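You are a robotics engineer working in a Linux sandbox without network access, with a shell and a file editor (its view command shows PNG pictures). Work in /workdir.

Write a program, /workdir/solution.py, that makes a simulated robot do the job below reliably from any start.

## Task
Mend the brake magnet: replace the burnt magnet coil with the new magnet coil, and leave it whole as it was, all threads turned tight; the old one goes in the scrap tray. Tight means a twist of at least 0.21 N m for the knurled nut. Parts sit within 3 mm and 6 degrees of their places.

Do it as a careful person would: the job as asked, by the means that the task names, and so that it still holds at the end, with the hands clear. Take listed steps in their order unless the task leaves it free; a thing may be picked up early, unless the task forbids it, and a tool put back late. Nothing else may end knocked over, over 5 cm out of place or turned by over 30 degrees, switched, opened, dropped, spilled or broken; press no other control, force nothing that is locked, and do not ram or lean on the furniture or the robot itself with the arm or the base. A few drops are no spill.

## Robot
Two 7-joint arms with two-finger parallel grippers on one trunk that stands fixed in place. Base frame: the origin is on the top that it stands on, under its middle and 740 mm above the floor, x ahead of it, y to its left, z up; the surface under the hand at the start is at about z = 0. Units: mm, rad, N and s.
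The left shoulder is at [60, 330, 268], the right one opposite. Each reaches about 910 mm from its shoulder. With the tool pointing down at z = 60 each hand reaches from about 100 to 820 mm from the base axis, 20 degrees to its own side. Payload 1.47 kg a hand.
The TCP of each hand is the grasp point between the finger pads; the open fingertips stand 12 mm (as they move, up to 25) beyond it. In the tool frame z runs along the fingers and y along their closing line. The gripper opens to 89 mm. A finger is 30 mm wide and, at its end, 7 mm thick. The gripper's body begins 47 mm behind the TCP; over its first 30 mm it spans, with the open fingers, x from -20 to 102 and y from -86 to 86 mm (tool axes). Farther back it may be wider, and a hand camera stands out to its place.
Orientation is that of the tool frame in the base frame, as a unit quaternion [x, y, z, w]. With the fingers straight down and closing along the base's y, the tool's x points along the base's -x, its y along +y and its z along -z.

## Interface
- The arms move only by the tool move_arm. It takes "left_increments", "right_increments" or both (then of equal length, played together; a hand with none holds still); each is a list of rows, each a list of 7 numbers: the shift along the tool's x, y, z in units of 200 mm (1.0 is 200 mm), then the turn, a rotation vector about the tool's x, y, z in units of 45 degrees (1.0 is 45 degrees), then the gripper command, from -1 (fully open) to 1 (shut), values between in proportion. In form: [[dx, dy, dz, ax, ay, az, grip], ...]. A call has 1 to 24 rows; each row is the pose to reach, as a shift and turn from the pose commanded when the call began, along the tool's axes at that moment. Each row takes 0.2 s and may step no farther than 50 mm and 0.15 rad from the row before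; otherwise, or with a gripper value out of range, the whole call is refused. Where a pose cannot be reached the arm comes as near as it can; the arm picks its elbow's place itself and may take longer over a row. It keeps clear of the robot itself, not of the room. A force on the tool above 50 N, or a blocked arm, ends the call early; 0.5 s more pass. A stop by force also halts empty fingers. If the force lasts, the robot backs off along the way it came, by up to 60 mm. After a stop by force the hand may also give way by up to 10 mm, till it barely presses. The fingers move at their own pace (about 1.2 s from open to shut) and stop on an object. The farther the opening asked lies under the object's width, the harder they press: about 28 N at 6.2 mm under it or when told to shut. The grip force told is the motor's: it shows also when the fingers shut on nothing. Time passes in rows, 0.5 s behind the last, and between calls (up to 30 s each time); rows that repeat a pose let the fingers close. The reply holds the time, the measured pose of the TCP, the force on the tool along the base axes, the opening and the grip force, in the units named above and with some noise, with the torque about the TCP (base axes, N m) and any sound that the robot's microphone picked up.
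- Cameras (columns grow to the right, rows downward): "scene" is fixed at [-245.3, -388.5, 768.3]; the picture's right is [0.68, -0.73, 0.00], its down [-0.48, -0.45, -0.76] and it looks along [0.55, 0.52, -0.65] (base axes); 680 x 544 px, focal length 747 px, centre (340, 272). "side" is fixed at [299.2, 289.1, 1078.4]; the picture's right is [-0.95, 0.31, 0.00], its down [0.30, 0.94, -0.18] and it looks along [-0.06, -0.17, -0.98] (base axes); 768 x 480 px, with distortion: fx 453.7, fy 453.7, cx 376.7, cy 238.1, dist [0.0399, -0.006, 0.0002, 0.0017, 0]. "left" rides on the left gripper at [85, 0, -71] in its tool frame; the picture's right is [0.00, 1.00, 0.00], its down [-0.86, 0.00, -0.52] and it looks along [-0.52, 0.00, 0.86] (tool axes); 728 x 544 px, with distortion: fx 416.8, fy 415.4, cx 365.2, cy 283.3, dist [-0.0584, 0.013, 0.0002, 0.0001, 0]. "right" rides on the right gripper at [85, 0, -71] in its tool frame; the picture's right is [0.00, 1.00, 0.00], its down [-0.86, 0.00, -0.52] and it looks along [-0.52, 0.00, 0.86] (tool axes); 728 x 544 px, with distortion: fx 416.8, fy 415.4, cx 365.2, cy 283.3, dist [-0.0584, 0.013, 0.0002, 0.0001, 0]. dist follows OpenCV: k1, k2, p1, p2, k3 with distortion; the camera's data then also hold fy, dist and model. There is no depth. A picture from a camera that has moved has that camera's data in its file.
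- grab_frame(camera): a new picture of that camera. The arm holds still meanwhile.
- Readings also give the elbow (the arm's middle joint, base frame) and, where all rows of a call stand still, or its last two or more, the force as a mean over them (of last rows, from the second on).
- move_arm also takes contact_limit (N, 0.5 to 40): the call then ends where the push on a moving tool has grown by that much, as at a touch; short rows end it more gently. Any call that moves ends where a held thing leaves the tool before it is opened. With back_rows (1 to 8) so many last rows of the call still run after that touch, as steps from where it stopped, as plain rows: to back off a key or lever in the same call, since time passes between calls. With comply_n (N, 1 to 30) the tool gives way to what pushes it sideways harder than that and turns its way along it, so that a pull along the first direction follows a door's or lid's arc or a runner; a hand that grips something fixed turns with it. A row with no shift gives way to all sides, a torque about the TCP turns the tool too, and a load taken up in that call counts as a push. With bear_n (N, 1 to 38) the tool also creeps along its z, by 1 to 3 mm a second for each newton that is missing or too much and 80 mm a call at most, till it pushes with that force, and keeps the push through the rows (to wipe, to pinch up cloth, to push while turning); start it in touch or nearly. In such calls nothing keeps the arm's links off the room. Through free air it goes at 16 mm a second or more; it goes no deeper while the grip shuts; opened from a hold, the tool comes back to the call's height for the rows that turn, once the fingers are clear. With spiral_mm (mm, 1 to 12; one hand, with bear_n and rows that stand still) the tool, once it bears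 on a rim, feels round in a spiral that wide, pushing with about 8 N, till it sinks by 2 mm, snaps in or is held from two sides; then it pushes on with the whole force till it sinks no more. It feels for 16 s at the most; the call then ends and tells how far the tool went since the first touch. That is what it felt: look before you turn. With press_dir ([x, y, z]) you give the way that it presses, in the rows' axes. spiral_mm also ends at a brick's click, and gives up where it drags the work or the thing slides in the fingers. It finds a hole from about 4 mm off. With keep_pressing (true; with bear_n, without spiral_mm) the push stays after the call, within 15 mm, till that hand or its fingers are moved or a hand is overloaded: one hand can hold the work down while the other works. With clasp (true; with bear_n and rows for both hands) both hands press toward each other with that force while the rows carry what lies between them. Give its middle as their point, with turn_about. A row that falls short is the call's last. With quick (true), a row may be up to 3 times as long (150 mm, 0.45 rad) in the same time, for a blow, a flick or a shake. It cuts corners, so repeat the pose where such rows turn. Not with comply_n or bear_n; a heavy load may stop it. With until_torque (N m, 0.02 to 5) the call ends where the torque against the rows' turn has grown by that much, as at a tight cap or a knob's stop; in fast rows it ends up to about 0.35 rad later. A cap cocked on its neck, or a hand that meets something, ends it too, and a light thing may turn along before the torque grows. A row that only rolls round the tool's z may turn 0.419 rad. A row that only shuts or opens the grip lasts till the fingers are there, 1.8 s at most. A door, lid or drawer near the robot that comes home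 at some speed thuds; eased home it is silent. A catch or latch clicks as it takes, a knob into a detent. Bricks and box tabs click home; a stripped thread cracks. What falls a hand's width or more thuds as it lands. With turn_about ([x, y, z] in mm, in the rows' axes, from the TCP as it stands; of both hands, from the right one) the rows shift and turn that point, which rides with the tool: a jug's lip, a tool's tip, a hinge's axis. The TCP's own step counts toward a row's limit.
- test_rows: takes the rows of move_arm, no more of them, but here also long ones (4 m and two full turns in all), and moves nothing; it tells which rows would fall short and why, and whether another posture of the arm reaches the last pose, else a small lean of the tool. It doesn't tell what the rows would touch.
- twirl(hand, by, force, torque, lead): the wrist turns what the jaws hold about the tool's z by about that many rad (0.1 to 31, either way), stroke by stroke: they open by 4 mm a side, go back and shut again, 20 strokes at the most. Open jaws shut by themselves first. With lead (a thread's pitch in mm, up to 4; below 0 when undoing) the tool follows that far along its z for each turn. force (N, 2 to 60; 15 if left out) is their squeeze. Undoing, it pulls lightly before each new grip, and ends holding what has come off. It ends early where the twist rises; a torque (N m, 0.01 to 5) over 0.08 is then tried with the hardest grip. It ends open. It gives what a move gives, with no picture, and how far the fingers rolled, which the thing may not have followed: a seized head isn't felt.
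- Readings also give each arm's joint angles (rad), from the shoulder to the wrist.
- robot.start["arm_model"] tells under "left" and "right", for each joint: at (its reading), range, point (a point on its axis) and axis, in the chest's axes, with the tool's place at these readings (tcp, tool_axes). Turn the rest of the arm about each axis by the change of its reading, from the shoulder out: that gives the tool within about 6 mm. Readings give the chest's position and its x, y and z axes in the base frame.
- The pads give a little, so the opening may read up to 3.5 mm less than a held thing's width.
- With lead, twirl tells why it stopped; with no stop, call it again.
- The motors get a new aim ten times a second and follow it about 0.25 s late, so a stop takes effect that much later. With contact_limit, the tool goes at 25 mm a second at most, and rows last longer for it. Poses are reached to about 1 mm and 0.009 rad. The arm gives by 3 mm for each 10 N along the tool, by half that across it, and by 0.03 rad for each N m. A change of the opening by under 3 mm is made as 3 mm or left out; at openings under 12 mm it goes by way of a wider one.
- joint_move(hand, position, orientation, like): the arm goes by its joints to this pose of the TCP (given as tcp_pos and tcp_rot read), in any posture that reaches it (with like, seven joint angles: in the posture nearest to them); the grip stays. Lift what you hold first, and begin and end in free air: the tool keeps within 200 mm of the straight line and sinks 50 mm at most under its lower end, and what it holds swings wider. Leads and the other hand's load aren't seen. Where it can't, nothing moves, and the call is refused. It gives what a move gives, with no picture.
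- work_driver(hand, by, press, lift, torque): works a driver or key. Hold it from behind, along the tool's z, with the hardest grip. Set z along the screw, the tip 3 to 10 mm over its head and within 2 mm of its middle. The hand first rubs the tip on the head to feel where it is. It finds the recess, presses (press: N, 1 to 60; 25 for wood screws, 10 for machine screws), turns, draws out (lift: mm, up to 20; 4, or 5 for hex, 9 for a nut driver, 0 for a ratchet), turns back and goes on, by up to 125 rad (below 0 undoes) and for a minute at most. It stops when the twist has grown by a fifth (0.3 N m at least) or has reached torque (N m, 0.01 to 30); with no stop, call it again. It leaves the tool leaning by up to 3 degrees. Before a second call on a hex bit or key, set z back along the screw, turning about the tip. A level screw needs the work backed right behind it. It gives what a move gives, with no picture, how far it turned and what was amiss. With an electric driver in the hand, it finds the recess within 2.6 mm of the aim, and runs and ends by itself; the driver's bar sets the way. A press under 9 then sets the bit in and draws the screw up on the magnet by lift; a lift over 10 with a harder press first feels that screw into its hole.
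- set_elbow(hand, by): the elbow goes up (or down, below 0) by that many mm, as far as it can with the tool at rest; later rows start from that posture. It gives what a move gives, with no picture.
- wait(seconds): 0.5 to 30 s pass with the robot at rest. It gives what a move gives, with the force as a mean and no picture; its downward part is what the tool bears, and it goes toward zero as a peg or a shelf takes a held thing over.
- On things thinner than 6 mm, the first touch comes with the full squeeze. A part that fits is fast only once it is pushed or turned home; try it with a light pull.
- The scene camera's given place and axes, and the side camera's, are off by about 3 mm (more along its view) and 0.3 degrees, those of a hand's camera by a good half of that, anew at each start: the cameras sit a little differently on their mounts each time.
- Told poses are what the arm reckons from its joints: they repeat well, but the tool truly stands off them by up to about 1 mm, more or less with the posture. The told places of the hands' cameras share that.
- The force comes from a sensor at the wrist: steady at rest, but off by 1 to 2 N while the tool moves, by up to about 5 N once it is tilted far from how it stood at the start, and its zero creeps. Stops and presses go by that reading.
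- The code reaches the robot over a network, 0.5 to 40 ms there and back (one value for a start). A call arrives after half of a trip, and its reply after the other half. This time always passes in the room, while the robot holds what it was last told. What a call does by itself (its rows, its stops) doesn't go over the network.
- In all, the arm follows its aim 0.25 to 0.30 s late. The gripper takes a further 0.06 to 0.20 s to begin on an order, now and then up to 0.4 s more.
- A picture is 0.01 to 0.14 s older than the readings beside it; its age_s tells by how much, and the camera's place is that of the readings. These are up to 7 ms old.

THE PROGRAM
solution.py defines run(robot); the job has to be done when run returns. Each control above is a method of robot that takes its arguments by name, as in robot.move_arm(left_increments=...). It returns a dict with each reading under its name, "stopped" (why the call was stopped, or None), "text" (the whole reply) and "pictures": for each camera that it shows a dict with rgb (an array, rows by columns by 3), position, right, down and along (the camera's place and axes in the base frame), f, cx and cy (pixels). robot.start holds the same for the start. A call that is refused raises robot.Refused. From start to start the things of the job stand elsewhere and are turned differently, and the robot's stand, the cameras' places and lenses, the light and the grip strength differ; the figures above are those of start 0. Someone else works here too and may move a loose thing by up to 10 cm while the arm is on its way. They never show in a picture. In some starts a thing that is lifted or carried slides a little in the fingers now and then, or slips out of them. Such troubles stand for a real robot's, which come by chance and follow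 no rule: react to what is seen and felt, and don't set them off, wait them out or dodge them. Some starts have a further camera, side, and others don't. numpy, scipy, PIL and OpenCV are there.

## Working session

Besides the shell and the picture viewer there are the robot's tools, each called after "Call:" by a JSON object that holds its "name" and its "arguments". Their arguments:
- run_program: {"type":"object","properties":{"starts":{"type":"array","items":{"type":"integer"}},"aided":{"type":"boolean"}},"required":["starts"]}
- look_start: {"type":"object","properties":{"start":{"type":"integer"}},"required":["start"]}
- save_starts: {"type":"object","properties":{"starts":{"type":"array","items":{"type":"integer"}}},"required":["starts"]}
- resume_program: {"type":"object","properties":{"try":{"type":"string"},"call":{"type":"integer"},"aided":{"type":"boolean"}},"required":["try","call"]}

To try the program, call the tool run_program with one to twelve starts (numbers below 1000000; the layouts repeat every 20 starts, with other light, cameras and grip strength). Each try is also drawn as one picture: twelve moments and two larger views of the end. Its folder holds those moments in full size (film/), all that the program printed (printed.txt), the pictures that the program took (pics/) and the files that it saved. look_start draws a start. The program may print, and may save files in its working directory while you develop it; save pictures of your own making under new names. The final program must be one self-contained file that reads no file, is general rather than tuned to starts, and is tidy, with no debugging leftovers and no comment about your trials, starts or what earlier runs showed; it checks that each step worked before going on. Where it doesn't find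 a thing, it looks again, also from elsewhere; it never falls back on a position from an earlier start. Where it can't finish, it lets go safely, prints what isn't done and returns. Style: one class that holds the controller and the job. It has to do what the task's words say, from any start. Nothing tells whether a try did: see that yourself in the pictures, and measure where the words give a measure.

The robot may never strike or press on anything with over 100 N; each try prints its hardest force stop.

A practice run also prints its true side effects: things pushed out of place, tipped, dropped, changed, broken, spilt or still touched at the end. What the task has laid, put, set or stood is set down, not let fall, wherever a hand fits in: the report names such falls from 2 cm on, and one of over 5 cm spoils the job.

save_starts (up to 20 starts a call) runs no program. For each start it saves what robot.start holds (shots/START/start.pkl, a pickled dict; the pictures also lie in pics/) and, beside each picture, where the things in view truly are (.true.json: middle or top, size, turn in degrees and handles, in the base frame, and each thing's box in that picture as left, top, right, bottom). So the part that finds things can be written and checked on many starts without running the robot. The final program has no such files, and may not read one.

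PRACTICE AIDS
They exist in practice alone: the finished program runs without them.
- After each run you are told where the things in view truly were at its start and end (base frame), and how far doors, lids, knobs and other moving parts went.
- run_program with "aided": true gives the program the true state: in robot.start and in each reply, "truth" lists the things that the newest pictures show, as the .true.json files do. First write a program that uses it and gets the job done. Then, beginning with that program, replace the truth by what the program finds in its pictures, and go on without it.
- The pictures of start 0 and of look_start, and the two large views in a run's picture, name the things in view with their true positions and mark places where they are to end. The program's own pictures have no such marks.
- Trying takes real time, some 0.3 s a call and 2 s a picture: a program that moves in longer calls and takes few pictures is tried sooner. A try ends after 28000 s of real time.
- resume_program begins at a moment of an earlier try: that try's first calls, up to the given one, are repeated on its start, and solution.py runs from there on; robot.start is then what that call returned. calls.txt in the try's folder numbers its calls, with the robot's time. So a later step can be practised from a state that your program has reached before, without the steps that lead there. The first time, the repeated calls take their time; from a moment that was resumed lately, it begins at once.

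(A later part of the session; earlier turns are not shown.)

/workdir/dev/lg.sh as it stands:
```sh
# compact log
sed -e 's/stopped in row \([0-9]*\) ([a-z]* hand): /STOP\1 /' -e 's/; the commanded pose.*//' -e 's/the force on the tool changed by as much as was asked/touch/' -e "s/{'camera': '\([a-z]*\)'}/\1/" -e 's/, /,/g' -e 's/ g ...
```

```bash
cd /workdir && sh dev/lg.sh runs/020_start2 170 | awk '/the new coil was missed/{f=1} /done: put the new/{f=0} f' | grep -v "candidate\|TRUE {" | grep -v "pic right picture<look_from" | head -90
```

```text
trying again: the new coil was missed
  .138 270s r jaws<stand_clear n1 p=[183.4,197.8,170.2] yaw=-9.1 t=0 F=[-0.1,-0.2,-0.1] Tz=-0.01 w=85.2 q3=0.3
looking for the new coil
  .139 271s r jaws<look_round<search<locate n1 p=[183.4,197.8,170.1] yaw=-9.1 t=0 F=[-0.1,-0.2,-0.1] Tz=-0.01 w=88.8 q3=0.3
  .141 273s r travel<look_from<look_round<search n9 p=[204.4,130.5,229.8] yaw=-73.4 t=0 F=[0.0,-0.9,-0.4] Tz=-0.01 w=88.8 q3=0.2
  .144 276s r travel<look_from<look_round<search n10 p=[251.7,182.4,230.0] yaw=-13.3 t=0 F=[0.0,-0.3,0.1] Tz=-0.01 w=88.8 q3=0.3
  .147 278s r travel<look_from<look_round<search n8 p=[231.3,249.1,230.4] yaw=46.9 t=0 F=[-0.2,-0.2,0.3] Tz=0.0 w=88.8 q3=0.4
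  .150 280s r travel<look_from<look_round<search n8 p=[164.8,264.2,229.6] yaw=105.5 t=0 F=[0.0,-0.3,-0.1] Tz=-0.01 w=88.8 q3=0.6
  .152 test reachable<look_from<look_round<search (row 1: the arm would meet the other arm; short by 35.0 mm and 0.541 rad; no clear posture reaches the last pose from he
  .153 test reachable<look_from<look_round<search (row 1: the arm would meet the other arm; short by 46.0 mm and 0.524 rad; another posture of the arm reaches the last po
  .154 test reachable<look_from<look_round<search (row 1: the arm would meet the other arm; short by 30.0 mm and 0.541 rad; another posture of the arm reaches the last po
  .155 test reachable<look_from<look_round<search (row 1: the arm would meet the other arm; short by 27.0 mm and 0.524 rad; another posture of the arm reaches the last po
   found [[  0.     0.     1.  ]
 [ 84.53 184.38  24.  ]]
  .156 test reachable<choose_grip<approach<pick (row 1: the arm would meet the other arm; short by 65.0 mm and 0.419 rad; another posture of the arm reaches the last po
  .157 test reachable<choose_grip<approach<pick (row 1: the arm would meet the other arm; short by 31.0 mm and 0.559 rad; another posture of the arm reaches the last po
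  .158 test reachable<choose_grip<approach<pick (row 1: the arm would meet the other arm; short by 63.0 mm and 0.367 rad; another posture of the arm reaches the last po
  .159 test reachable<choose_grip<approach<pick (row 1: the arm would meet the other arm; short by 48.0 mm and 0.384 rad; no clear posture reaches the last pose from he
  .160 test reachable<choose_grip<approach<pick (row 1: the arm would meet the other arm; short by 81.0 mm and 0.384 rad; another posture of the arm reaches the last po
  .161 test reachable<choose_grip<approach<pick (row 1: the arm would meet the other arm; short by 73.0 mm and 0.436 rad; no clear posture reaches the last pose from he
  .162 test reachable<choose_grip<approach<pick (row 1: the arm would meet the other arm; short by 32.0 mm and 0.611 rad; another posture of the arm reaches the last po
  .163 test reachable<choose_grip<approach<pick (row 1: the arm would meet the other arm; short by 61.0 mm and 0.436 rad; another posture of the arm reaches the last po
  .164 test reachable<choose_grip<approach<pick (row 1: the arm would meet the other arm; short by 63.0 mm and 0.367 rad; another posture of the arm reaches the last po
  .165 test reachable<choose_grip<approach<pick (row 1: the arm would meet the other arm; short by 36.0 mm and 0.576 rad; no clear posture reaches the last pose from he
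  .166 test reachable<choose_grip<approach<pick (row 1: the arm would meet the other arm; short by 65.0 mm and 0.419 rad; another posture of the arm reaches the last po
  .167 303s r slide<rise_to<swing_to<use n7 p=[165.0,264.4,364.1] yaw=105.3 t=0 F=[0.0,-0.2,-0.2] Tz=-0.01 w=88.8 q3=0.6
  .168 307s r swing_to<use<choose_grip<approach n0 p=[190.8,-686.5,375.0] yaw=-69.9 t=0 F=[-0.1,-0.1,0.0] Tz=0.0 w=88.8 q3=0.0
  .169 310s l swing_to<use<choose_grip<approach n0 p=[329.2,62.1,375.5] yaw=-45.2 t=0 F=[0.1,-0.3,0.2] Tz=-0.01 w=88.8 q3=0.7
  .170 test reachable<choose_grip<approach<pick (row 5: joint 2,4 at its end (1 is at the shoulder); short by 44.0 mm and 0.0 rad; another posture of the arm reaches t
  .171 test reachable<choose_grip<approach<pick (row 7: joint 2,4 at its end (1 is at the shoulder); short by 44.0 mm and 0.0 rad; another posture of the arm reaches t
  .172 test reachable<choose_grip<approach<pick (row 5: joint 2,4 at its end (1 is at the shoulder); short by 44.0 mm and 0.0 rad; another posture of the arm reaches t
   grip left [-0.    4.36 16.26  2.08  2.08 -0.27] 54.0 False 4.691234913684153
  .174 312s l jaws<approach<pick<fetch n1 p=[328.5,61.3,375.3] yaw=-45.2 t=0 F=[0.0,-0.3,0.1] Tz=-0.01 w=67.9 q3=0.7
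  .175 316s l travel<approach<pick<fetch n16 p=[66.7,148.1,169.9] yaw=244.4 t=15 F=[0.1,-0.7,0.4] Tz=0.01 w=67.9 q3=0.8
  .176 pic left picture<approach<pick<fetch
trying again: the new coil is not where it was
  .177 318s l jaws<stand_clear n1 p=[66.7,148.0,170.1] yaw=244.4 t=15 F=[-0.1,-0.6,0.1] Tz=0.0 w=82.1 q3=0.8
looking for the new coil
  .178 318s l jaws<look_round<search<locate n1 p=[66.7,148.0,170.0] yaw=244.4 t=15 F=[0.0,-0.6,0.1] Tz=0.0 w=88.8 q3=0.8
  .179 test reachable<look_from<look_round<search (row 3: the arm would meet the robot's body; short by 30.0 mm and 0.541 rad; no clear posture reaches the last pose from
  .181 323s l travel<look_from<look_round<search n17 p=[71.0,198.2,300.8] yaw=129.6 t=0 F=[0.2,-0.4,0.1] Tz=-0.01 w=88.8 q3=-0.0
  .182 pic left picture<look_from<look_round<search
  .184 325s l travel<look_from<look_round<search n8 p=[15.3,172.0,229.4] yaw=189.9 t=0 F=[0.1,-0.3,0.3] Tz=-0.01 w=88.8 q3=0.3
  .185 pic left picture<look_from<look_round<search
  .187 327s l travel<look_from<look_round<search n8 p=[59.4,117.4,229.8] yaw=249.5 t=0 F=[0.1,-0.6,0.1] Tz=-0.01 w=88.8 q3=0.5
  .188 pic left picture<look_from<look_round<search
  .190 330s l travel<look_from<look_round<search n8 p=[128.5,129.9,229.7] yaw=-50.6 t=0 F=[0.0,-0.6,0.1] Tz=-0.01 w=88.8 q3=0.6
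  .191 pic left picture<look_from<look_round<search
  .193 332s l travel<look_from<look_round<search n8 p=[153.0,196.0,229.5] yaw=9.8 t=0 F=[-0.1,-0.4,0.0] Tz=-0.02 w=88.8 q3=0.5
  .194 pic left picture<look_from<look_round<search
  .195 test reachable<look_from<look_round<search (row 1: the arm would meet the robot's body; short by 18.0 mm and 0.244 rad; no clear posture reaches the last pose from
  .197 335s l travel<look_from<look_round<search n8 p=[91.2,202.5,300.0] yaw=69.8 t=0 F=[0.1,-0.4,0.2] Tz=-0.02 w=88.8 q3=0.2
  .198 pic left picture<look_from<look_round<search
   found [[  0.     0.     1.  ]
 [ 84.74 185.67  24.  ]]
  .199 359s l slide<rise_to<swing_to<use n4 p=[91.0,203.1,365.2] yaw=69.6 t=0 F=[-0.1,-0.1,0.0] Tz=-0.01 w=88.8 q3=0.2
  .200 361s l swing_to<use<choose_grip<approach n0 p=[189.3,687.3,374.7] yaw=69.9 t=0 F=[0.1,-0.4,0.2] Tz=0.0 w=88.8 q3=-0.9
  .201 364s r swing_to<use<choose_grip<approach n0 p=[329.1,-60.6,375.1] yaw=44.9 t=0 F=[-0.1,0.3,0.3] Tz=-0.02 w=88.8 q3=0.1
  .202 test reachable<choose_grip<approach<pick (row 4: the arm would meet the other arm; short by 87.0 mm and 0.0 rad; another posture of the arm reaches the last pose
  .203 test reachable<choose_grip<approach<pick (row 4: the arm would meet the other arm; short by 45.0 mm and 0.0 rad; another posture of the arm reaches the last pose
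  .204 test reachable<choose_grip<approach<pick (row 3: the arm would meet the other arm; short by 17.0 mm and 0.017 rad; another posture of the arm reaches the last po
  .205 test reachable<choose_grip<approach<pick (row 3: the arm would meet the other arm; short by 28.0 mm and 0.035 rad; no clear posture reaches the last pose from he
   grip right [ 0.    4.36 16.26  2.08 -2.08  0.27] 54.0 False 4.6294434613892115
  .207 366s r jaws<approach<pick<fetch n1 p=[328.6,-61.3,375.3] yaw=45.0 t=0 F=[0.0,0.0,0.0] Tz=-0.02 w=67.9 q3=0.1
  .208 370s r travel<approach<pick<fetch n12 p=[67.7,150.5,171.4] yaw=64.2 t=15 F=[0.2,0.0,0.4] Tz=-0.01 w=67.9 q3=0.6
  .209 pic right picture<approach<pick<fetch
  .210 372s r travel<approach<pick<fetch n1 p=[66.6,149.7,170.6] yaw=64.3 t=15 F=[0.1,-0.2,0.4] Tz=-0.01 w=67.9 q3=0.6
  .211 378s r slide<pick<fetch<bring_over_stud n23 p=[83.0,181.1,40.5] yaw=64.1 t=15 F=[0.3,-0.1,0.3] Tz=-0.02 w=67.9 q3=0.4
  .212 380s r jaws<pick<fetch<bring_over_stud n1 p=[82.6,181.0,40.5] yaw=64.2 t=15 F=[0.3,-1.5,1.8] Tz=-0.02 w=54.0 q3=0.4
  .213 382s r slide<pick<fetch<bring_over_stud n10 p=[66.9,149.0,170.0] yaw=64.2 t=15 F=[0.4,-0.1,-3.2] Tz=-0.01 w=54.0 q3=0.6
  .215 385s r travel<set_down<park<fetch n11 p=[266.9,217.0,96.3] yaw=44.9 t=15 F=[0.3,0.0,-3.1] Tz=-0.01 w=54.0 q3=0.4
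  .216 pic right picture<see_in_hand<regauge<set_down
   TRUE held [ 0.58 -0.66 17.04] 0
   in hand new coil [-1.04  0.35  0.63  0.03 -1.76 -0.04] 0.87
   held [-1.12  0.35 17.68] [ 0.29  0.   -0.96]
  .217 386s r travel<set_down<park<fetch n1 p=[265.8,217.4,96.3] yaw=45.0 t=17 F=[0.3,-0.1,-3.3] Tz=-0.01 w=54.0 q3=0.3
  .218 389s r slide<lower<set_down<park n9 p=[266.8,217.4,55.8] yaw=45.0 t=17 F=[0.5,-0.4,-3.2] Tz=0.0 w=54.0 q3=0.3
  .219 391s r slide<lower<set_down<park n13 p=[266.4,217.8,41.2] yaw=44.9 t=17 F=[0.3,-0.3,-2.3] Tz=0.0 w=54.0 q3=0.3 STOP10 touch
  .220 392s r jaws<let_go<set_down<park n1 p=[266.4,217.8,41.2] yaw=44.9 t=17 F=[0.2,-0.2,0.1] Tz=-0.01 w=67.7 q3=0.3
  .221 394s r slide<let_go<set_down<park n6 p=[239.3,189.6,169.6] yaw=44.9 t=17 F=[0.3,-0.2,0.2] Tz=0.0 w=67.7 q3=0.4
   grip right [ 0.    0.   16.5   3.14  0.    0.  ] 57.0 True 0.3660986972157714
  .223 397s r jaws<approach<pick<fetch n1 p=[239.4,189.7,169.4] yaw=44.9 t=17 F=[0.2,-0.1,0.2] Tz=0.0 w=70.3 q3=0.4
  .224 400s r travel<approach<pick<fetch n15 p=[269.9,220.3,170.3] yaw=135.1 t=0 F=[-0.2,-0.1,0.1] Tz=-0.01 w=70.3 q3=0.6
  .225 pic right picture<approach<pick<fetch
  .226 401s r travel<approach<pick<fetch n1 p=[270.2,221.6,170.0] yaw=135.0 t=0 F=[-0.1,0.0,0.1] Tz=-0.03 w=70.3 q3=0.6
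  .227 407s r slide<pick<fetch<bring_over_stud n22 p=[270.6,221.3,40.2] yaw=135.0 t=0 F=[-0.1,-0.2,-0.2] Tz=-0.02 w=70.3 q3=0.5
  .228 409s r jaws<pick<fetch<bring_over_stud n1 p=[270.8,221.5,40.2] yaw=135.0 t=0 F=[1.1,-2.5,0.6] Tz=-0.03 w=56.9 q3=0.5
  .229 411s r slide<pick<fetch<bring_over_stud n10 p=[270.8,221.1,108.8] yaw=134.9 t=0 F=[0.1,-0.2,0.0] Tz=-0.01 w=23.3 q3=0.6 STOP6 the held thing left the tool
trying again: the new coil slipped out of the fingers
  .230 412s r jaws<stand_clear n1 p=[270.4,220.9,108.7] yaw=134.9 t=0 F=[0.0,-0.2,0.1] Tz=-0.02 w=37.7 q3=0.6
```

```bash
cd /workdir && wc -l src/*.py && cat src/a_head.py
```

```text
   155 src/a_head.py
  1274 src/all.py
   157 src/b_vision.py
   265 src/c_motion.py
   218 src/d_find.py
   479 src/e_handle.py
  2548 total
"""Mend the brake magnet: swap its burnt coil for the new one and close it up again.

Lengths are in mm. Poses are 4 x 4 matrices in the base frame. A part's own frame has its
origin in its middle, z up and x along the magnet's long side when it is in place.
"""
from itertools import islice, product
from types import SimpleNamespace as Record

import cv2
import numpy as np
from numpy.linalg import inv, norm
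from scipy import ndimage
from scipy.spatial.transform import Rotation


def pose(x=0.0, y=0.0, z=0.0, yaw=0.0, pitch=0.0, roll=0.0):
    """A pose from a place and angles in degrees."""
    matrix = np.eye(4)
    matrix[:3, :3] = Rotation.from_euler("ZYX", [yaw, pitch, roll], degrees=True).as_matrix()
    matrix[:3, 3] = x, y, z
    return matrix


def screw(twist):
    """A pose from a shift and a rotation vector."""
    matrix = pose(*twist[:3])
    matrix[:3, :3] = Rotation.from_rotvec(twist[3:]).as_matrix()
    return matrix


def twist_of(matrix):
    """The shift and the rotation vector of a pose."""
    return np.r_[matrix[:3, 3], Rotation.from_matrix(matrix[:3, :3]).as_rotvec()]


def at_height(matrix, height):
    return pose(z=height - matrix[2, 3]) @ matrix


def distance(first, second):
    """How far two poses are apart, a degree counting as about a millimetre."""
    return norm(twist_of(inv(first) @ second) * np.repeat([1, 60], 3))


def tilt_of(matrix):
    """The degrees by which a pose's z is off pointing down."""
    return np.degrees(np.arccos(np.clip(-matrix[2, 2], -1, 1)))


def underside(part, where):
    """How far a part reaches below its middle at this pose."""
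    up = abs(where[2, :3])
    return (up @ part.size if part is not NUT else norm(up[:2]) * part.size[0] + up[2] * part.size[2]) / 2


def moved(matrix, points):
    return points @ matrix[:3, :3].T + matrix[:3, 3]


def wrapped(degrees):
    return (degrees + 180.0) % 360.0 - 180.0


def angle_of(vector):
    return np.degrees(np.arctan2(vector[1], vector[0]))


def lattice(low, high, step):
    """Points that fill a box, its faces included."""
    axes = [np.linspace(a, b, int(np.ceil((b - a) / step)) + 1) for a, b in zip(low, high)]
    return np.stack(np.meshgrid(*axes, indexing="ij"), -1).reshape(-1, len(axes))


def face(top, colour, *rims):
    """The top face of a thing, as points of its edges, its coloured area and its holes.

    The first rim is the outline, the others are holes. Each is a rounded rectangle: (middle
    along x, half length, half width, corner radius, depth of the edge under the top, further
    depth of the edge that shows where the side is turned to the camera).
    """
    edges, depths = [], []
    grid = lattice((*np.negative(rims[0][1:3]), top), (*rims[0][1:3], top), 1.5)
    for number, (middle, half_x, half_y, radius, depth, side) in enumerate(rims):
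        sign = -1 if number else 1
        core = np.array([half_x, half_y]) - radius
        angles = np.linspace(0, 2 * np.pi, 721)
        normals = np.c_[np.cos(angles), np.sin(angles)]
        line = np.sign(normals.round(9)) * core + radius * normals
        length = np.r_[0, np.cumsum(norm(np.diff(line, axis=0), axis=1))]
        count = max(12, 4 * int(length[-1] / 8))
        stations = (np.arange(count) + 0.5) * length[-1] / count
        x, y, angle = (np.interp(stations, length, values) for values in (*line.T, angles))
        zero = np.zeros(count)
        edges.append(np.c_[x + middle, y, zero + top - depth,
                           sign * np.cos(angle), sign * np.sin(angle), zero, zero + side])
        depths.append(sign * (radius - norm(np.maximum(abs(grid[:, :2] - (middle, 0)) - core, 0), axis=1)))
    edges = np.vstack(edges)
    return Record(top=top, colour=colour, points=edges[:, :3], normals=edges[:, 3:6], side=edges[:, 6],
                  area=grid[np.min(depths, axis=0) > 1], holes=grid[np.min(depths[1:] or [0 * depths[0]], axis=0) < -1],
                  round=rims[0][1] == rims[0][3])


FLANGE = (0, 26.8, 28.3, 8.0, 0.1, 1.7), (0, 14.6, 17.6, 1.5, 0.0, 0.0)
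NUT = Record(name="knurled nut", size=np.array([29.0, 29.0, 14.0]), seat=109.0,
             face=face(7.0, "brass", (0, 14.3, 14.3, 14.3, 0.8, 0), (0, 4.2, 4.2, 4.2, 0.7, 0)))
BAR = Record(name="keeper bar", size=np.array([112.0, 34.0, 16.0]), seat=94.0,
             face=face(8.0, "steel", (0, 55.9, 16.9, 1.5, 0.7, 0), (0, 4.6, 4.6, 4.6, 1.0, 0),
                       (49, 3.5, 3.5, 3.5, 1.0, 0), (-49, 3.5, 3.5, 3.5, 1.0, 0)))
OLD = Record(name="burnt coil", size=np.array([54.0, 57.0, 48.0]), seat=58.0,
             face=face(24.0, "burnt", *FLANGE))
NEW = Record(name="new coil", size=OLD.size, seat=OLD.seat,
             face=face(24.0, "cream", *FLANGE))
TRAY = Record(name="scrap tray", size=np.array([150.0, 120.0, 30.0]),
              face=face(15.0, "red", (0, 74.8, 59.8, 9.0, 1.5, 0.0)))
PARTS = NUT, BAR, OLD, NEW, TRAY
CORE = [((-78, -38, 0), (78, 38, 18)), ((-60, -22, 0), (60, 22, 34)),
        ((-57, -17, 0), (57, 17, 95)), ((-4, -4, 0), (4, 4, 115))]
TAB = (18.5, 20.0, 24.0), (21.5, 23.0, 25.5)        # a box round one of a coil's two terminals
NUT_GRIP = 19.5         # from the nut's middle up to the TCP
PITCH = 1.25            # of the stud's thread
STROKE = 178.0          # degrees that the nut is turned with one grip
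TIGHT = 0.21            # N m
HOVER = 170.0           # height of the TCP at which hand and load clear the magnet
HIGH = 345.0            # and at which they clear all that stands on the table
OPEN = 89.0
CELL = 10.0
AIR = lattice((0, -720, 5), (800, 720, 285), CELL).reshape(81, 145, 29, 3)
SURVEY = ((250, 0, 190), (240, 190, 212), (270, 200, 90), (350, 190, 10), (260, 130, -40),
          (380, -80, 0), (270, -110, 90))       # x, y and yaw of the right hand's viewpoints
LEVEL = 5, 5, 0.01, 1e-4, 1e-4, 0.1                 # how far a fit may move a thing that lies flat
WORK_AREA = (-20.0, -520.0), (620.0, 520.0)
Setback = InterruptedError      # a step went wrong and may be tried again


class MagnetRepair:
    """The controller of both arms and the job that they do."""

    def __init__(self, robot):
        self.robot, self.reply = robot, robot.start
        self.camera_error = {camera: np.zeros(6) for camera in robot.start["pictures"]}
        chest = pose(*robot.start["chest position"])
        chest[:3, :3] = np.transpose(robot.start["chest axes"])
        self.arms = {}
        for self.hand, side in (("left", 1), ("right", -1)):
            shoulder = moved(chest, np.array(robot.start["arm_model"][self.hand]["point"][0]))
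            self.arms[self.hand] = Record(side=side, shoulder=shoulder[:2], aim=self.tcp(), opening=OPEN)
        self.open_air = np.zeros(AIR.shape[:3], bool)
        self.strange = AIR[..., 2] < AIR[..., 2].max()
        self.magnet = None      # on the table, under the stud
        self.sweep = None       # the hand's yaw halfway through a stroke on the nut
        self.where = {part.name: None for part in PARTS}    # each thing's pose, where it is known
        self.lost_near = {}     # where to begin looking for it otherwise
        self.bias = {}          # what turns a held part's pose as seen into its true one, by hand and seat
        self.load = None        # the part in the fingers, and its pose in the tool frame
```

```bash
cd /workdir && cat src/b_vision.py
```

```text
    # ------------------------------------------------------------------ pictures

    @staticmethod
    def read_picture(picture, camera):
        """A view: the picture, its lens, its told pose and what colour each pixel has."""
        axes = np.array([picture["right"], picture["down"], picture["along"]], float).T
        told = pose(*picture["position"])
        told[:3, :3] = Rotation.from_matrix(axes).as_matrix()
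        image = np.asarray(picture["rgb"], np.float32)
        tones = np.log(cv2.GaussianBlur(image, (0, 0), 0.8) + 6.0)
        red, green, blue = cv2.split(tones)
        cool, warm = green - red, green - blue
        table = (cool > 0.16) & (warm > 0.25 * cool) & (warm < 1.05 * cool) & (green > 3.8)
        light = green - (np.median(green[table]) if table.any() else 4.8)
        plain = (abs(cool) < 0.17) & (warm > -0.12) & (warm < 0.3)
        colours = {"table": table,
                   "brass": (warm > 0.33) & (cool < 0.08) & (cool > -0.4) & (light > -0.9),
                   "red": (cool < -0.3) & (warm < 0.35) & (red > 4.0),
                   "cream": plain & (light > -0.05),
                   "steel": plain & (light > -0.8),
                   "burnt": (cool < 0.03) & (cool > -0.45) & (light < -0.35)}
        return Record(camera=camera, told=told, image=image, tones=tones, colours=colours,
                      size=np.array(image.shape[1::-1]),
                      focus=np.array([picture["f"], picture.get("fy", picture["f"])], float),
                      centre=np.array([picture["cx"], picture["cy"]], float),
                      dist=np.array(picture.get("dist", np.zeros(5)), float))

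    def camera_pose(self, view):
        return view.told @ screw(self.camera_error[view.camera])

    def project(self, view, points, camera=None):
        """Pixels of base-frame points, and which of them lie in the picture."""
        local = moved(inv(self.camera_pose(view) if camera is None else camera), points)
        x, y = np.moveaxis(local[..., :2] / np.maximum(local[..., 2:], 1.0), -1, 0)
        k1, k2, p1, p2, k3 = view.dist
        square = x * x + y * y
        gain = 1 + square * (k1 + square * (k2 + square * k3))
        pixels = np.stack([x * gain + 2 * p1 * x * y + p2 * (square + 2 * x * x),
                           y * gain + 2 * p2 * x * y + p1 * (square + 2 * y * y)], -1)
        pixels = pixels * view.focus + view.centre
        inside = np.all((pixels > 1) & (pixels < view.size - 2), -1)
        return pixels, inside & (local[..., 2] > 20) & (square < 2)

    def sample(self, view, layer, points):
        """What a layer of the view holds in each point's line of sight; 0 outside the picture."""
        pixels, inside = self.project(view, points)
        values = np.zeros(inside.shape + layer.shape[2:], layer.dtype)
        column, row = pixels[inside].round().astype(int).T
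        values[inside] = layer[row, column]
        return values

    def shows(self, view, colour, points):
        return self.sample(view, view.colours[colour], points)

    def detect(self, view, face, frame, low, high):
        """The best matches (score, pose) of a face on a thing whose middle is in a frame's xy plane.

        The picture is redrawn as seen square on to the face's plane, between the corners low
        and high, and searched for the face's edges and colour at every turn.
        """
        radii = norm(face.points[:, :2], axis=1)
        step = max(1.5, radii.max() / 30)
        half = int(radii.max() / step) + 2
        xs, ys = (np.arange(a - half * step, b + half * step, step) for a, b in zip(low, high))
        plane = moved(frame, np.stack(np.meshgrid(xs, ys, [face.top]), -1)[:, :, 0])
        colour = self.shows(view, face.colour, plane).astype(np.float32)
        if colour.sum() * step ** 2 < 0.6 * len(face.area):
            return []
        pixels, inside = self.project(view, plane)
        picture = cv2.remap(np.sqrt(view.image), pixels.astype(np.float32), None, cv2.INTER_LINEAR,
                            borderMode=cv2.BORDER_REPLICATE)
        picture = cv2.GaussianBlur(picture, (0, 0), 0.8)
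        slope = cv2.Sobel(picture, -1, 1, 0) + 1j * cv2.Sobel(picture, -1, 0, 1)
        field = (slope ** 2).sum(-1) * inside
        field /= abs(field) + 30.0
        layers = [layer.astype(np.float32) for layer in (field.real, field.imag)] + [colour]

        def respond(layer, points, weights):
            kernel = np.zeros((2 * half + 1, 2 * half + 1), np.float32)
            column, row = (points / step + half).round().astype(int).T
            np.add.at(kernel, (row, column), weights / len(points))
            return cv2.filter2D(layer, -1, kernel, borderType=cv2.BORDER_CONSTANT)

        best, best_yaw = np.zeros(colour.shape), np.zeros(colour.shape)
        for yaw in np.arange(0, 180, 180 if face.round else 150 * step / radii.max()):
            turn = pose(yaw=yaw)[:2, :2].T
            points = face.points[:, :2] @ turn
            direction = (face.normals[:, :2] @ turn @ (1, 1j)) ** 2
            edges = respond(layers[0], points, direction.real) + respond(layers[1], points, direction.imag)
            score = edges * respond(layers[2], face.area[:, :2] @ turn, 1.0)
            best_yaw[score > best] = yaw
            best = np.maximum(best, score)
        peaks = (best > 0.3) & (best >= cv2.dilate(best, np.ones((half, half))))
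        matches = [(best[r, c], frame @ pose(xs[c], ys[r], 0, best_yaw[r, c])) for r, c in np.argwhere(peaks)]
        return sorted(matches, key=lambda match: -match[0])[:3]

    def trace_edges(self, view, face, where, reach):
        """Find the face's edges in a view within reach of where they are expected.

        Returns the model points, the pixels found, the edges' normals in mm per pixel and weights.
        """
        eye = moved(inv(where), self.camera_pose(view)[:3, 3])
        facing = ((eye - face.points) * face.normals).sum(1) > 0
        points = face.points - np.outer(facing * face.side, (0, 0, 1))
        offsets = np.arange(-reach - 0.6, reach + 0.61, 0.1)
        along = np.cross(face.normals, (0, 0, 1))
        probes = (points[:, None, None] + offsets[:, None, None] * face.normals[:, None, None]
                  + np.linspace(-1, 1, 5)[:, None] * along[:, None, None])
        pixels, inside = self.project(view, moved(where, probes))
        profile = cv2.remap(view.image, pixels.reshape(len(points), -1, 2).astype(np.float32),
                            None, cv2.INTER_LINEAR).reshape(*inside.shape, 3).mean(2)
        middle = pixels[:, :, 2]
        scale = norm(middle[:, -1] - middle[:, 0], axis=1) / (offsets[-1] - offsets[0])
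        width = max(1.5, 8.0 / np.median(scale))
        smooth = cv2.GaussianBlur(profile, (0, 1), width, borderType=cv2.BORDER_REPLICATE)
        contrast = norm(np.gradient(smooth, axis=1), axis=2) * width * 2.5
        peak = np.argmax(contrast * np.exp(-0.5 * (offsets / reach) ** 2), axis=1)
        rows = np.arange(len(points))
        for _ in range(4):
            around = np.clip(peak[:, None] + (-1, 0, 1), 0, len(offsets) - 1)
            peak = around[rows, np.argmax(contrast[rows[:, None], around], axis=1)]
        tangent = pixels[rows, peak, -1] - pixels[rows, peak, 0]
        normal = tangent[:, ::-1] * (1, -1) / (norm(tangent, axis=1) * scale + 1e-9)[:, None]
        strength = contrast[rows, peak] ** 2 / (profile.mean((1, 2)) + 10)
        weight = strength / (strength + 4.0) * inside.all((1, 2))
        return points, middle[rows, peak], normal, weight

    def fit(self, views, faces, start, spread, reach=4.0, calibrate=False):
        """Refine a pose so that the faces' edges meet those in the views: (pose, quality).

        faces holds (face, its pose in the fitted frame) and spread how far each of the six
        pose values may stray. With calibrate, the camera's mounting error is fitted as well.
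        """
        camera = views[0].camera
        prior = np.r_[spread, [2.0] * 3 + [0.004] * 3 if calibrate else []] ** -2.0
        values = np.zeros(len(prior))

        def misses(values, traces):
            where = start @ screw(values[:6])
            error = screw(values[6:] if calibrate else self.camera_error[camera])
            return np.concatenate([
                ((self.project(view, moved(where @ mount, points), view.told @ error)[0] - found) * normal).sum(1)
                for view, mount, points, found, normal, _ in traces])

        for reach in (reach, 0.6 * reach, 0.3 * reach + 0.4, 0.9, 0.7):
            traces = [(view, mount, *self.trace_edges(view, shape, start @ screw(values[:6]) @ mount, reach))
                      for view in views for shape, mount in faces]
            strength = np.concatenate([trace[-1] for trace in traces])
            for _ in range(3):
                miss = misses(values, traces)
                slopes = np.array([misses(values + step, traces) - miss for step in 1e-4 * np.eye(len(values))]) / 1e-4
                weighted = slopes * strength / (1 + (miss / (0.35 * reach)) ** 2) / 0.5 ** 2
                values -= np.linalg.solve(weighted @ slopes.T + np.diag(prior), weighted @ miss + prior * values)
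            if calibrate:
                self.camera_error[camera] = values[6:].copy()
        return start @ screw(values[:6]), np.mean(strength * (abs(misses(values, traces)) < 0.5))
```

```bash
cd /workdir && cat src/c_motion.py
```

```text
    # ------------------------------------------------------------------ moving

    @property
    def arm(self):
        return self.arms[self.hand]

    def reading(self, name):
        return np.array(self.reply[f"{self.hand}_{name}"], float)

    def tcp(self):
        matrix = pose(*self.reading("tcp_pos"))
        matrix[:3, :3] = Rotation.from_quat(self.reading("tcp_rot")).as_matrix()
        return matrix

    def rows(self, poses, openings):
        """The argument of move_arm or test_rows that leads through these poses."""
        rows, turn = [], np.zeros(3)
        for target, opening in zip(poses, openings):
            shift, short_way = np.split(twist_of(inv(self.arm.aim) @ target), 2)
            long_way = short_way * (1 - 2 * np.pi / (norm(short_way) or 1.0))
            turn = long_way if norm(long_way - turn) < norm(short_way - turn) else short_way
            rows.append(np.r_[shift / 200, turn / (np.pi / 4), 1 - 2 * opening / OPEN].round(6).tolist())
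        return {f"{self.hand}_increments": rows}

    def play(self, poses, openings=None, **options):
        """One call of move_arm; tells whether a touch or a twist that was asked for ended it."""
        arm = self.arm
        openings = openings or [arm.opening] * len(poses)
        self.reply = self.robot.move_arm(**self.rows(poses, openings), **options)
        arm.opening = openings[-1]
        stopped = self.reply["stopped"] or ""
        if "row's line" in stopped:
            way = poses[-1][:3, 3] - arm.aim[:3, 3]
            share = (self.tcp() - arm.aim)[:3, 3] @ way / max(way @ way, 1e-6)
            arm.aim = pose(*share * way) @ arm.aim
        elif "bear_n" in options:
            arm.aim = pose(z=-0.3 * max(0.0, self.reading("contact_force")[2])) @ self.tcp()
        else:
            arm.aim = self.tcp() if stopped else poses[-1]
        if self.load and ("left the tool" in stopped or self.reading("width") < self.load.width - 5):
            part, self.load = self.load.part, None
            self.lose(part, arm.aim, "slipped out of the fingers")
        if "passed its limit" in stopped or "blocked" in stopped:
            raise Setback("the hand met something")
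        return bool(stopped)

    def lose(self, part, near, why):
        """Give up what is known of a thing's pose, and with it the step in hand."""
        self.where[part.name], self.lost_near[part.name] = None, near[:2, 3]
        raise Setback(f"the {part.name} {why}")

    def jaws(self, opening):
        """Bring the fingers to an opening (0 is the full squeeze); returns their measured width."""
        self.play([self.arm.aim], [min(opening, OPEN)])
        return float(self.reading("width"))

    def polar(self, target, near=0.0, hand=None):
        """A tool pose as radius and bearing from the shoulder, height, wrist spin and tilt."""
        offset = target[:2, 3] - self.arms[hand or self.hand].shoulder
        bearing, yaw = angle_of(offset), angle_of(target[:, 1]) + 90
        tilt = twist_of(inv(pose(yaw=yaw, roll=180)) @ target)[3:]
        return np.r_[norm(offset), bearing, target[2, 3], near + wrapped(yaw - bearing - near), tilt]

    def from_polar(self, radius, bearing, height, spin, *tilt):
        x, y = self.arm.shoulder + radius * pose(yaw=bearing)[:2, 0]
        return pose(x, y, height, bearing + spin, roll=180) @ screw(np.r_[0, 0, 0, tilt or (0, 0, 0)])

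    def route(self, goals, step, turn):
        """Poses through the goals, on arcs round the shoulder and within the wrist's range."""
        poses = []
        here = self.polar(self.arm.aim, self.arm.side * np.degrees(self.reading("joint angles")[6]))
        for goal in goals:
            there = self.polar(goal)
            change = there - here
            length = norm([change[0], np.radians(change[1]) * max(here[0], there[0]), change[2]])
            angle = np.radians(abs(change[1] + change[3])) + 1.1 * norm(change[4:])
            count = int(np.ceil(max(length / step, angle / turn, 1e-3)))
            poses += [self.from_polar(*here + change * number / count) for number in range(1, count + 1)]
            here = there
        return poses

    def waypoints(self, goal):
        """Up, over all that stands on the way, and down to the goal, unless it is just a short step."""
        here = self.arm.aim
        if norm(goal[:2, 3] - here[:2, 3]) < 12 and norm(twist_of(inv(here) @ goal)[3:]) < 0.2:
            return [goal]
        body = self.hand_points(self.arm.opening)
        if self.load:
            half = self.load.part.size / 2
            body = np.vstack([body, moved(self.load.held, lattice(-half, half, 15))])
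        points = np.vstack([moved(at_height(tool, 0.0), body) for tool in self.route([goal], 25.0, 0.25)])
        level = np.clip(np.max(self.tops(points) + 13 - points[:, 2]), HOVER, HIGH)
        return [at_height(end, level) for end in (here, goal) if end[2, 3] < level - 3] + [goal]

    def reachable(self, goal, *further):
        if max(abs(self.polar(target)[3]) for target in (goal, *further)) > 170:
            return False
        poses = self.route(self.waypoints(goal) + list(further), 150.0, 0.7)
        try:
            text = self.robot.test_rows(**self.rows(poses, [self.arm.opening] * len(poses)))["text"]
        except self.robot.Refused:
            return False
        return "fall short" not in text

    def follow(self, goals):
        poses = self.route(goals, 30.0 if self.load else 42.0, 0.135)
        for first in range(0, len(poses), 20):
            self.play(poses[first:first + 20])

    def travel(self, goal):
        """Go through free air. What the arm then reads keeps the commanded pose in step."""
        for _ in range(3):
            self.follow(self.waypoints(goal))
            gap = twist_of(inv(goal) @ self.tcp())
            if norm(gap[:3]) < 3 and norm(gap[3:]) < 0.03:
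                self.arm.aim = goal @ screw(0.25 * gap)
                return
            self.arm.aim = self.tcp()
        raise Setback("the arm did not get where it was sent")

    def slide(self, goal, step, **options):
        """Go straight to a goal of like orientation; tells whether a touch ended the move."""
        start = self.arm.aim
        change = twist_of(inv(start) @ goal)
        count = int(max(norm(change[:3]) / step, norm(change[3:]) / 0.1)) + 1
        poses = [start @ screw(change * number / count) for number in range(1, count + 1)]
        return any(self.play(poses[first:first + 24], **options) for first in range(0, count, 24))

    def lower(self, goal, limit, step=2.0, beyond=5.0):
        """Go down, a little beyond the goal, till something bears; returns the height left over it."""
        height = self.tcp()[2, 3] - goal[2, 3]
        for _ in range(6):
            touched = self.slide(pose(z=-beyond) @ goal, step, contact_limit=limit)
            before, height = height, self.tcp()[2, 3] - goal[2, 3]
            if not touched or height < 2.0 or before - height < 0.7:
                break
        return height

    def rise_to(self, height):
        if self.arm.aim[2, 3] < height - 1:
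            self.slide(at_height(self.arm.aim, height), 20.0)

    def swing_to(self, bearing):
        """Take the empty hand to this bearing, high over the table and with the elbow straight up."""
        self.rise_to(HIGH + 20)
        goal = self.from_polar(380.0, bearing, HIGH + 30, 0.0)
        try:
            self.reply = self.robot.joint_move(
                hand=self.hand, position=goal[:3, 3].tolist(),
                orientation=Rotation.from_matrix(goal[:3, :3]).as_quat().tolist(),
                like=[np.radians(bearing), -0.4, 0.0, 2.0, 0.0, 1.5, 0.0])
            self.arm.aim = self.tcp()
        except self.robot.Refused:
            self.travel(goal)

    def use(self, hand):
        """Work with this hand from now on, in a good posture; the other is put out of its way."""
        changed = hand != self.hand
        if changed:
            self.swing_to(70.0 * self.arm.side)
            self.hand = hand
        if changed or abs(self.reading("joint angles")[2]) > 1.2:
            self.swing_to(-45.0 * self.arm.side)

    # ------------------------------------------------------------------ room to move

    def boxes(self, without=None):
        """(pose, low corner, high corner) of everything whose place is known."""
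        boxes = [] if self.magnet is None else [(self.magnet, *np.array(box, float)) for box in CORE]
        for part in PARTS:
            where, half = self.where[part.name], part.size / 2
            if where is None or part is without:
                continue
            if part is TRAY:
                inner = np.diag(part.size - 3)
                boxes += [(where, wall - half, half) for wall in inner[:2]]
                boxes += [(where, -half, half - wall) for wall in inner]
            else:
                boxes.append((where, -half, half))
        return boxes

    def gaps(self, points, without=None):
        """How far each point is from the nearest known thing."""
        gaps = np.full(points.shape[:-1], np.inf)
        for where, low, high in self.boxes(without):
            local = moved(inv(where), points)
            gaps = np.minimum(gaps, norm(local - np.clip(local, low, high), axis=-1))
        return gaps

    def from_bases(self, points):
        """How far each point is from the axis of the nearest of the robot's feet."""
        bases = [arm.shoulder for arm in self.arms.values()] + [(0, 0)]
        return np.min([norm(points[..., :2] - base, axis=-1) for base in bases], axis=0)

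    def map_room(self, view):
        """Mark the air through which a view sees bare table.

        Whatever is left, and is joined to the table away from the known things, counts as strange.
        """
        unknown = ~self.open_air
        self.open_air[unknown] = self.shows(view, "table", AIR[unknown])
        outside = (self.from_bases(AIR[:, :, 0]) > 130) & (AIR[:, :, 0, 0] > 100)
        layer = self.gaps(AIR[:, :, 0]) > 25
        for level in range(AIR.shape[2] - 1):
            layer = ndimage.maximum_filter(layer, 3 if level % 2 else 1) & outside & ~self.open_air[:, :, level]
            self.strange[:, :, level] = layer

    @staticmethod
    def cells_of(points):
        """The indices into AIR of these points."""
        index = np.round((points - AIR[0, 0, 0]) / CELL).astype(int)
        return tuple(np.clip(index, 0, np.array(AIR.shape[:3]) - 1).T)

    def tops(self, points):
        """How high anything, known or strange, may stand near each point."""
        skyline = (self.strange * (AIR[..., 2] + CELL / 2)).max(2)
        tops = ndimage.maximum_filter(skyline, 5)[self.cells_of(points)[:2]]
        for where, low, high in self.boxes():
            corners = moved(where, lattice(low, high, 1e3))
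            near = np.all(((points > corners.min(0) - 15) & (points < corners.max(0) + 15))[:, :2], axis=1)
            tops[near] = np.maximum(tops[near], corners[:, 2].max())
        return tops

    @staticmethod
    def finger_reach(opening):
        """How far the fingertips stand beyond the TCP."""
        return np.interp(opening, (30, 57, 75, OPEN), (25, 22, 21, 13))

    def hand_points(self, opening):
        """Points that fill the fingers, the gripper, its camera and the wrist, in the tool frame."""
        pad = opening / 2
        finger = np.vstack([lattice((-15, pad, 8), (15, pad + 8, self.finger_reach(opening)), 8),
                            lattice((-15, pad, -8), (15, pad + 15, 8), 8),
                            lattice((-18, pad, -47), (18, pad + 40, -15), 11)])
        return np.vstack([finger, finger * (1, -1, 1), lattice((-22, -75, -77), (22, 75, -47), 11),
                          lattice((22, -28, -100), (106, 28, -47), 11),
                          lattice((-42, -55, -160), (42, 55, -77), 14),
                          lattice((-45, -45, -260), (45, 45, -180), 30)])

    def crowding(self, tool, opening, part, hand=None):
        """How doubtful it is that hand and forearm fit in at this pose: 0 if they do, infinite if not."""
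        body, wrist = self.hand_points(opening), moved(tool, np.array([0, 0, -180]))
        inward = pose(*wrist, angle_of(self.arms[hand or self.hand].shoulder - wrist[:2]), pitch=-10)
        points = np.vstack([moved(tool @ pose(z=-back), body) for back in (0, 30, 70, 120)]
                           + [moved(inward, lattice((60, -60, -10), (300, 60, 20), 15))])
        gap = self.gaps(points[points[:, 2] < 200], part).min(initial=np.inf)
        if gap < 1.0 or np.any(points[:, 2] < 0.0):
            return np.inf
        unseen = np.mean([self.strange[self.cells_of(points + side)].sum() for side in lattice((-7, -7, 0), (7, 7, 0), 14)])
        return min(unseen / 10, 6.0) + unseen / 200 + max(0.0, 6.0 - gap)

    def parking_places(self, part):
        """Places for a part on bare table where the right hand can take it again, best first."""
        free = self.open_air[:, :, 0] & ~self.strange[:, :, :8].any(2)
        room = CELL * ndimage.distance_transform_edt(free).ravel()
        cells = AIR[:, :, 0].reshape(-1, 3)
        room = np.minimum(room, self.gaps(cells, part) - 10) - norm(part.size[:2]) / 2
        reach = norm(cells[:, :2] - self.arms["right"].shoulder, axis=1)
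        cost = norm(cells[:, :2] - self.arm.aim[:2, 3], axis=1) - 3 * np.minimum(room, 55)
        cost[(room < 10) | (self.from_bases(cells) < 230) | (reach > 620) | (cells[:, 0] < 140)] = np.inf
        while np.isfinite(cost.min()):
            x, y, _ = spot = cells[np.argmin(cost)]
            cost[norm(cells - spot, axis=1) < 35] = np.inf
            yield x, y
```

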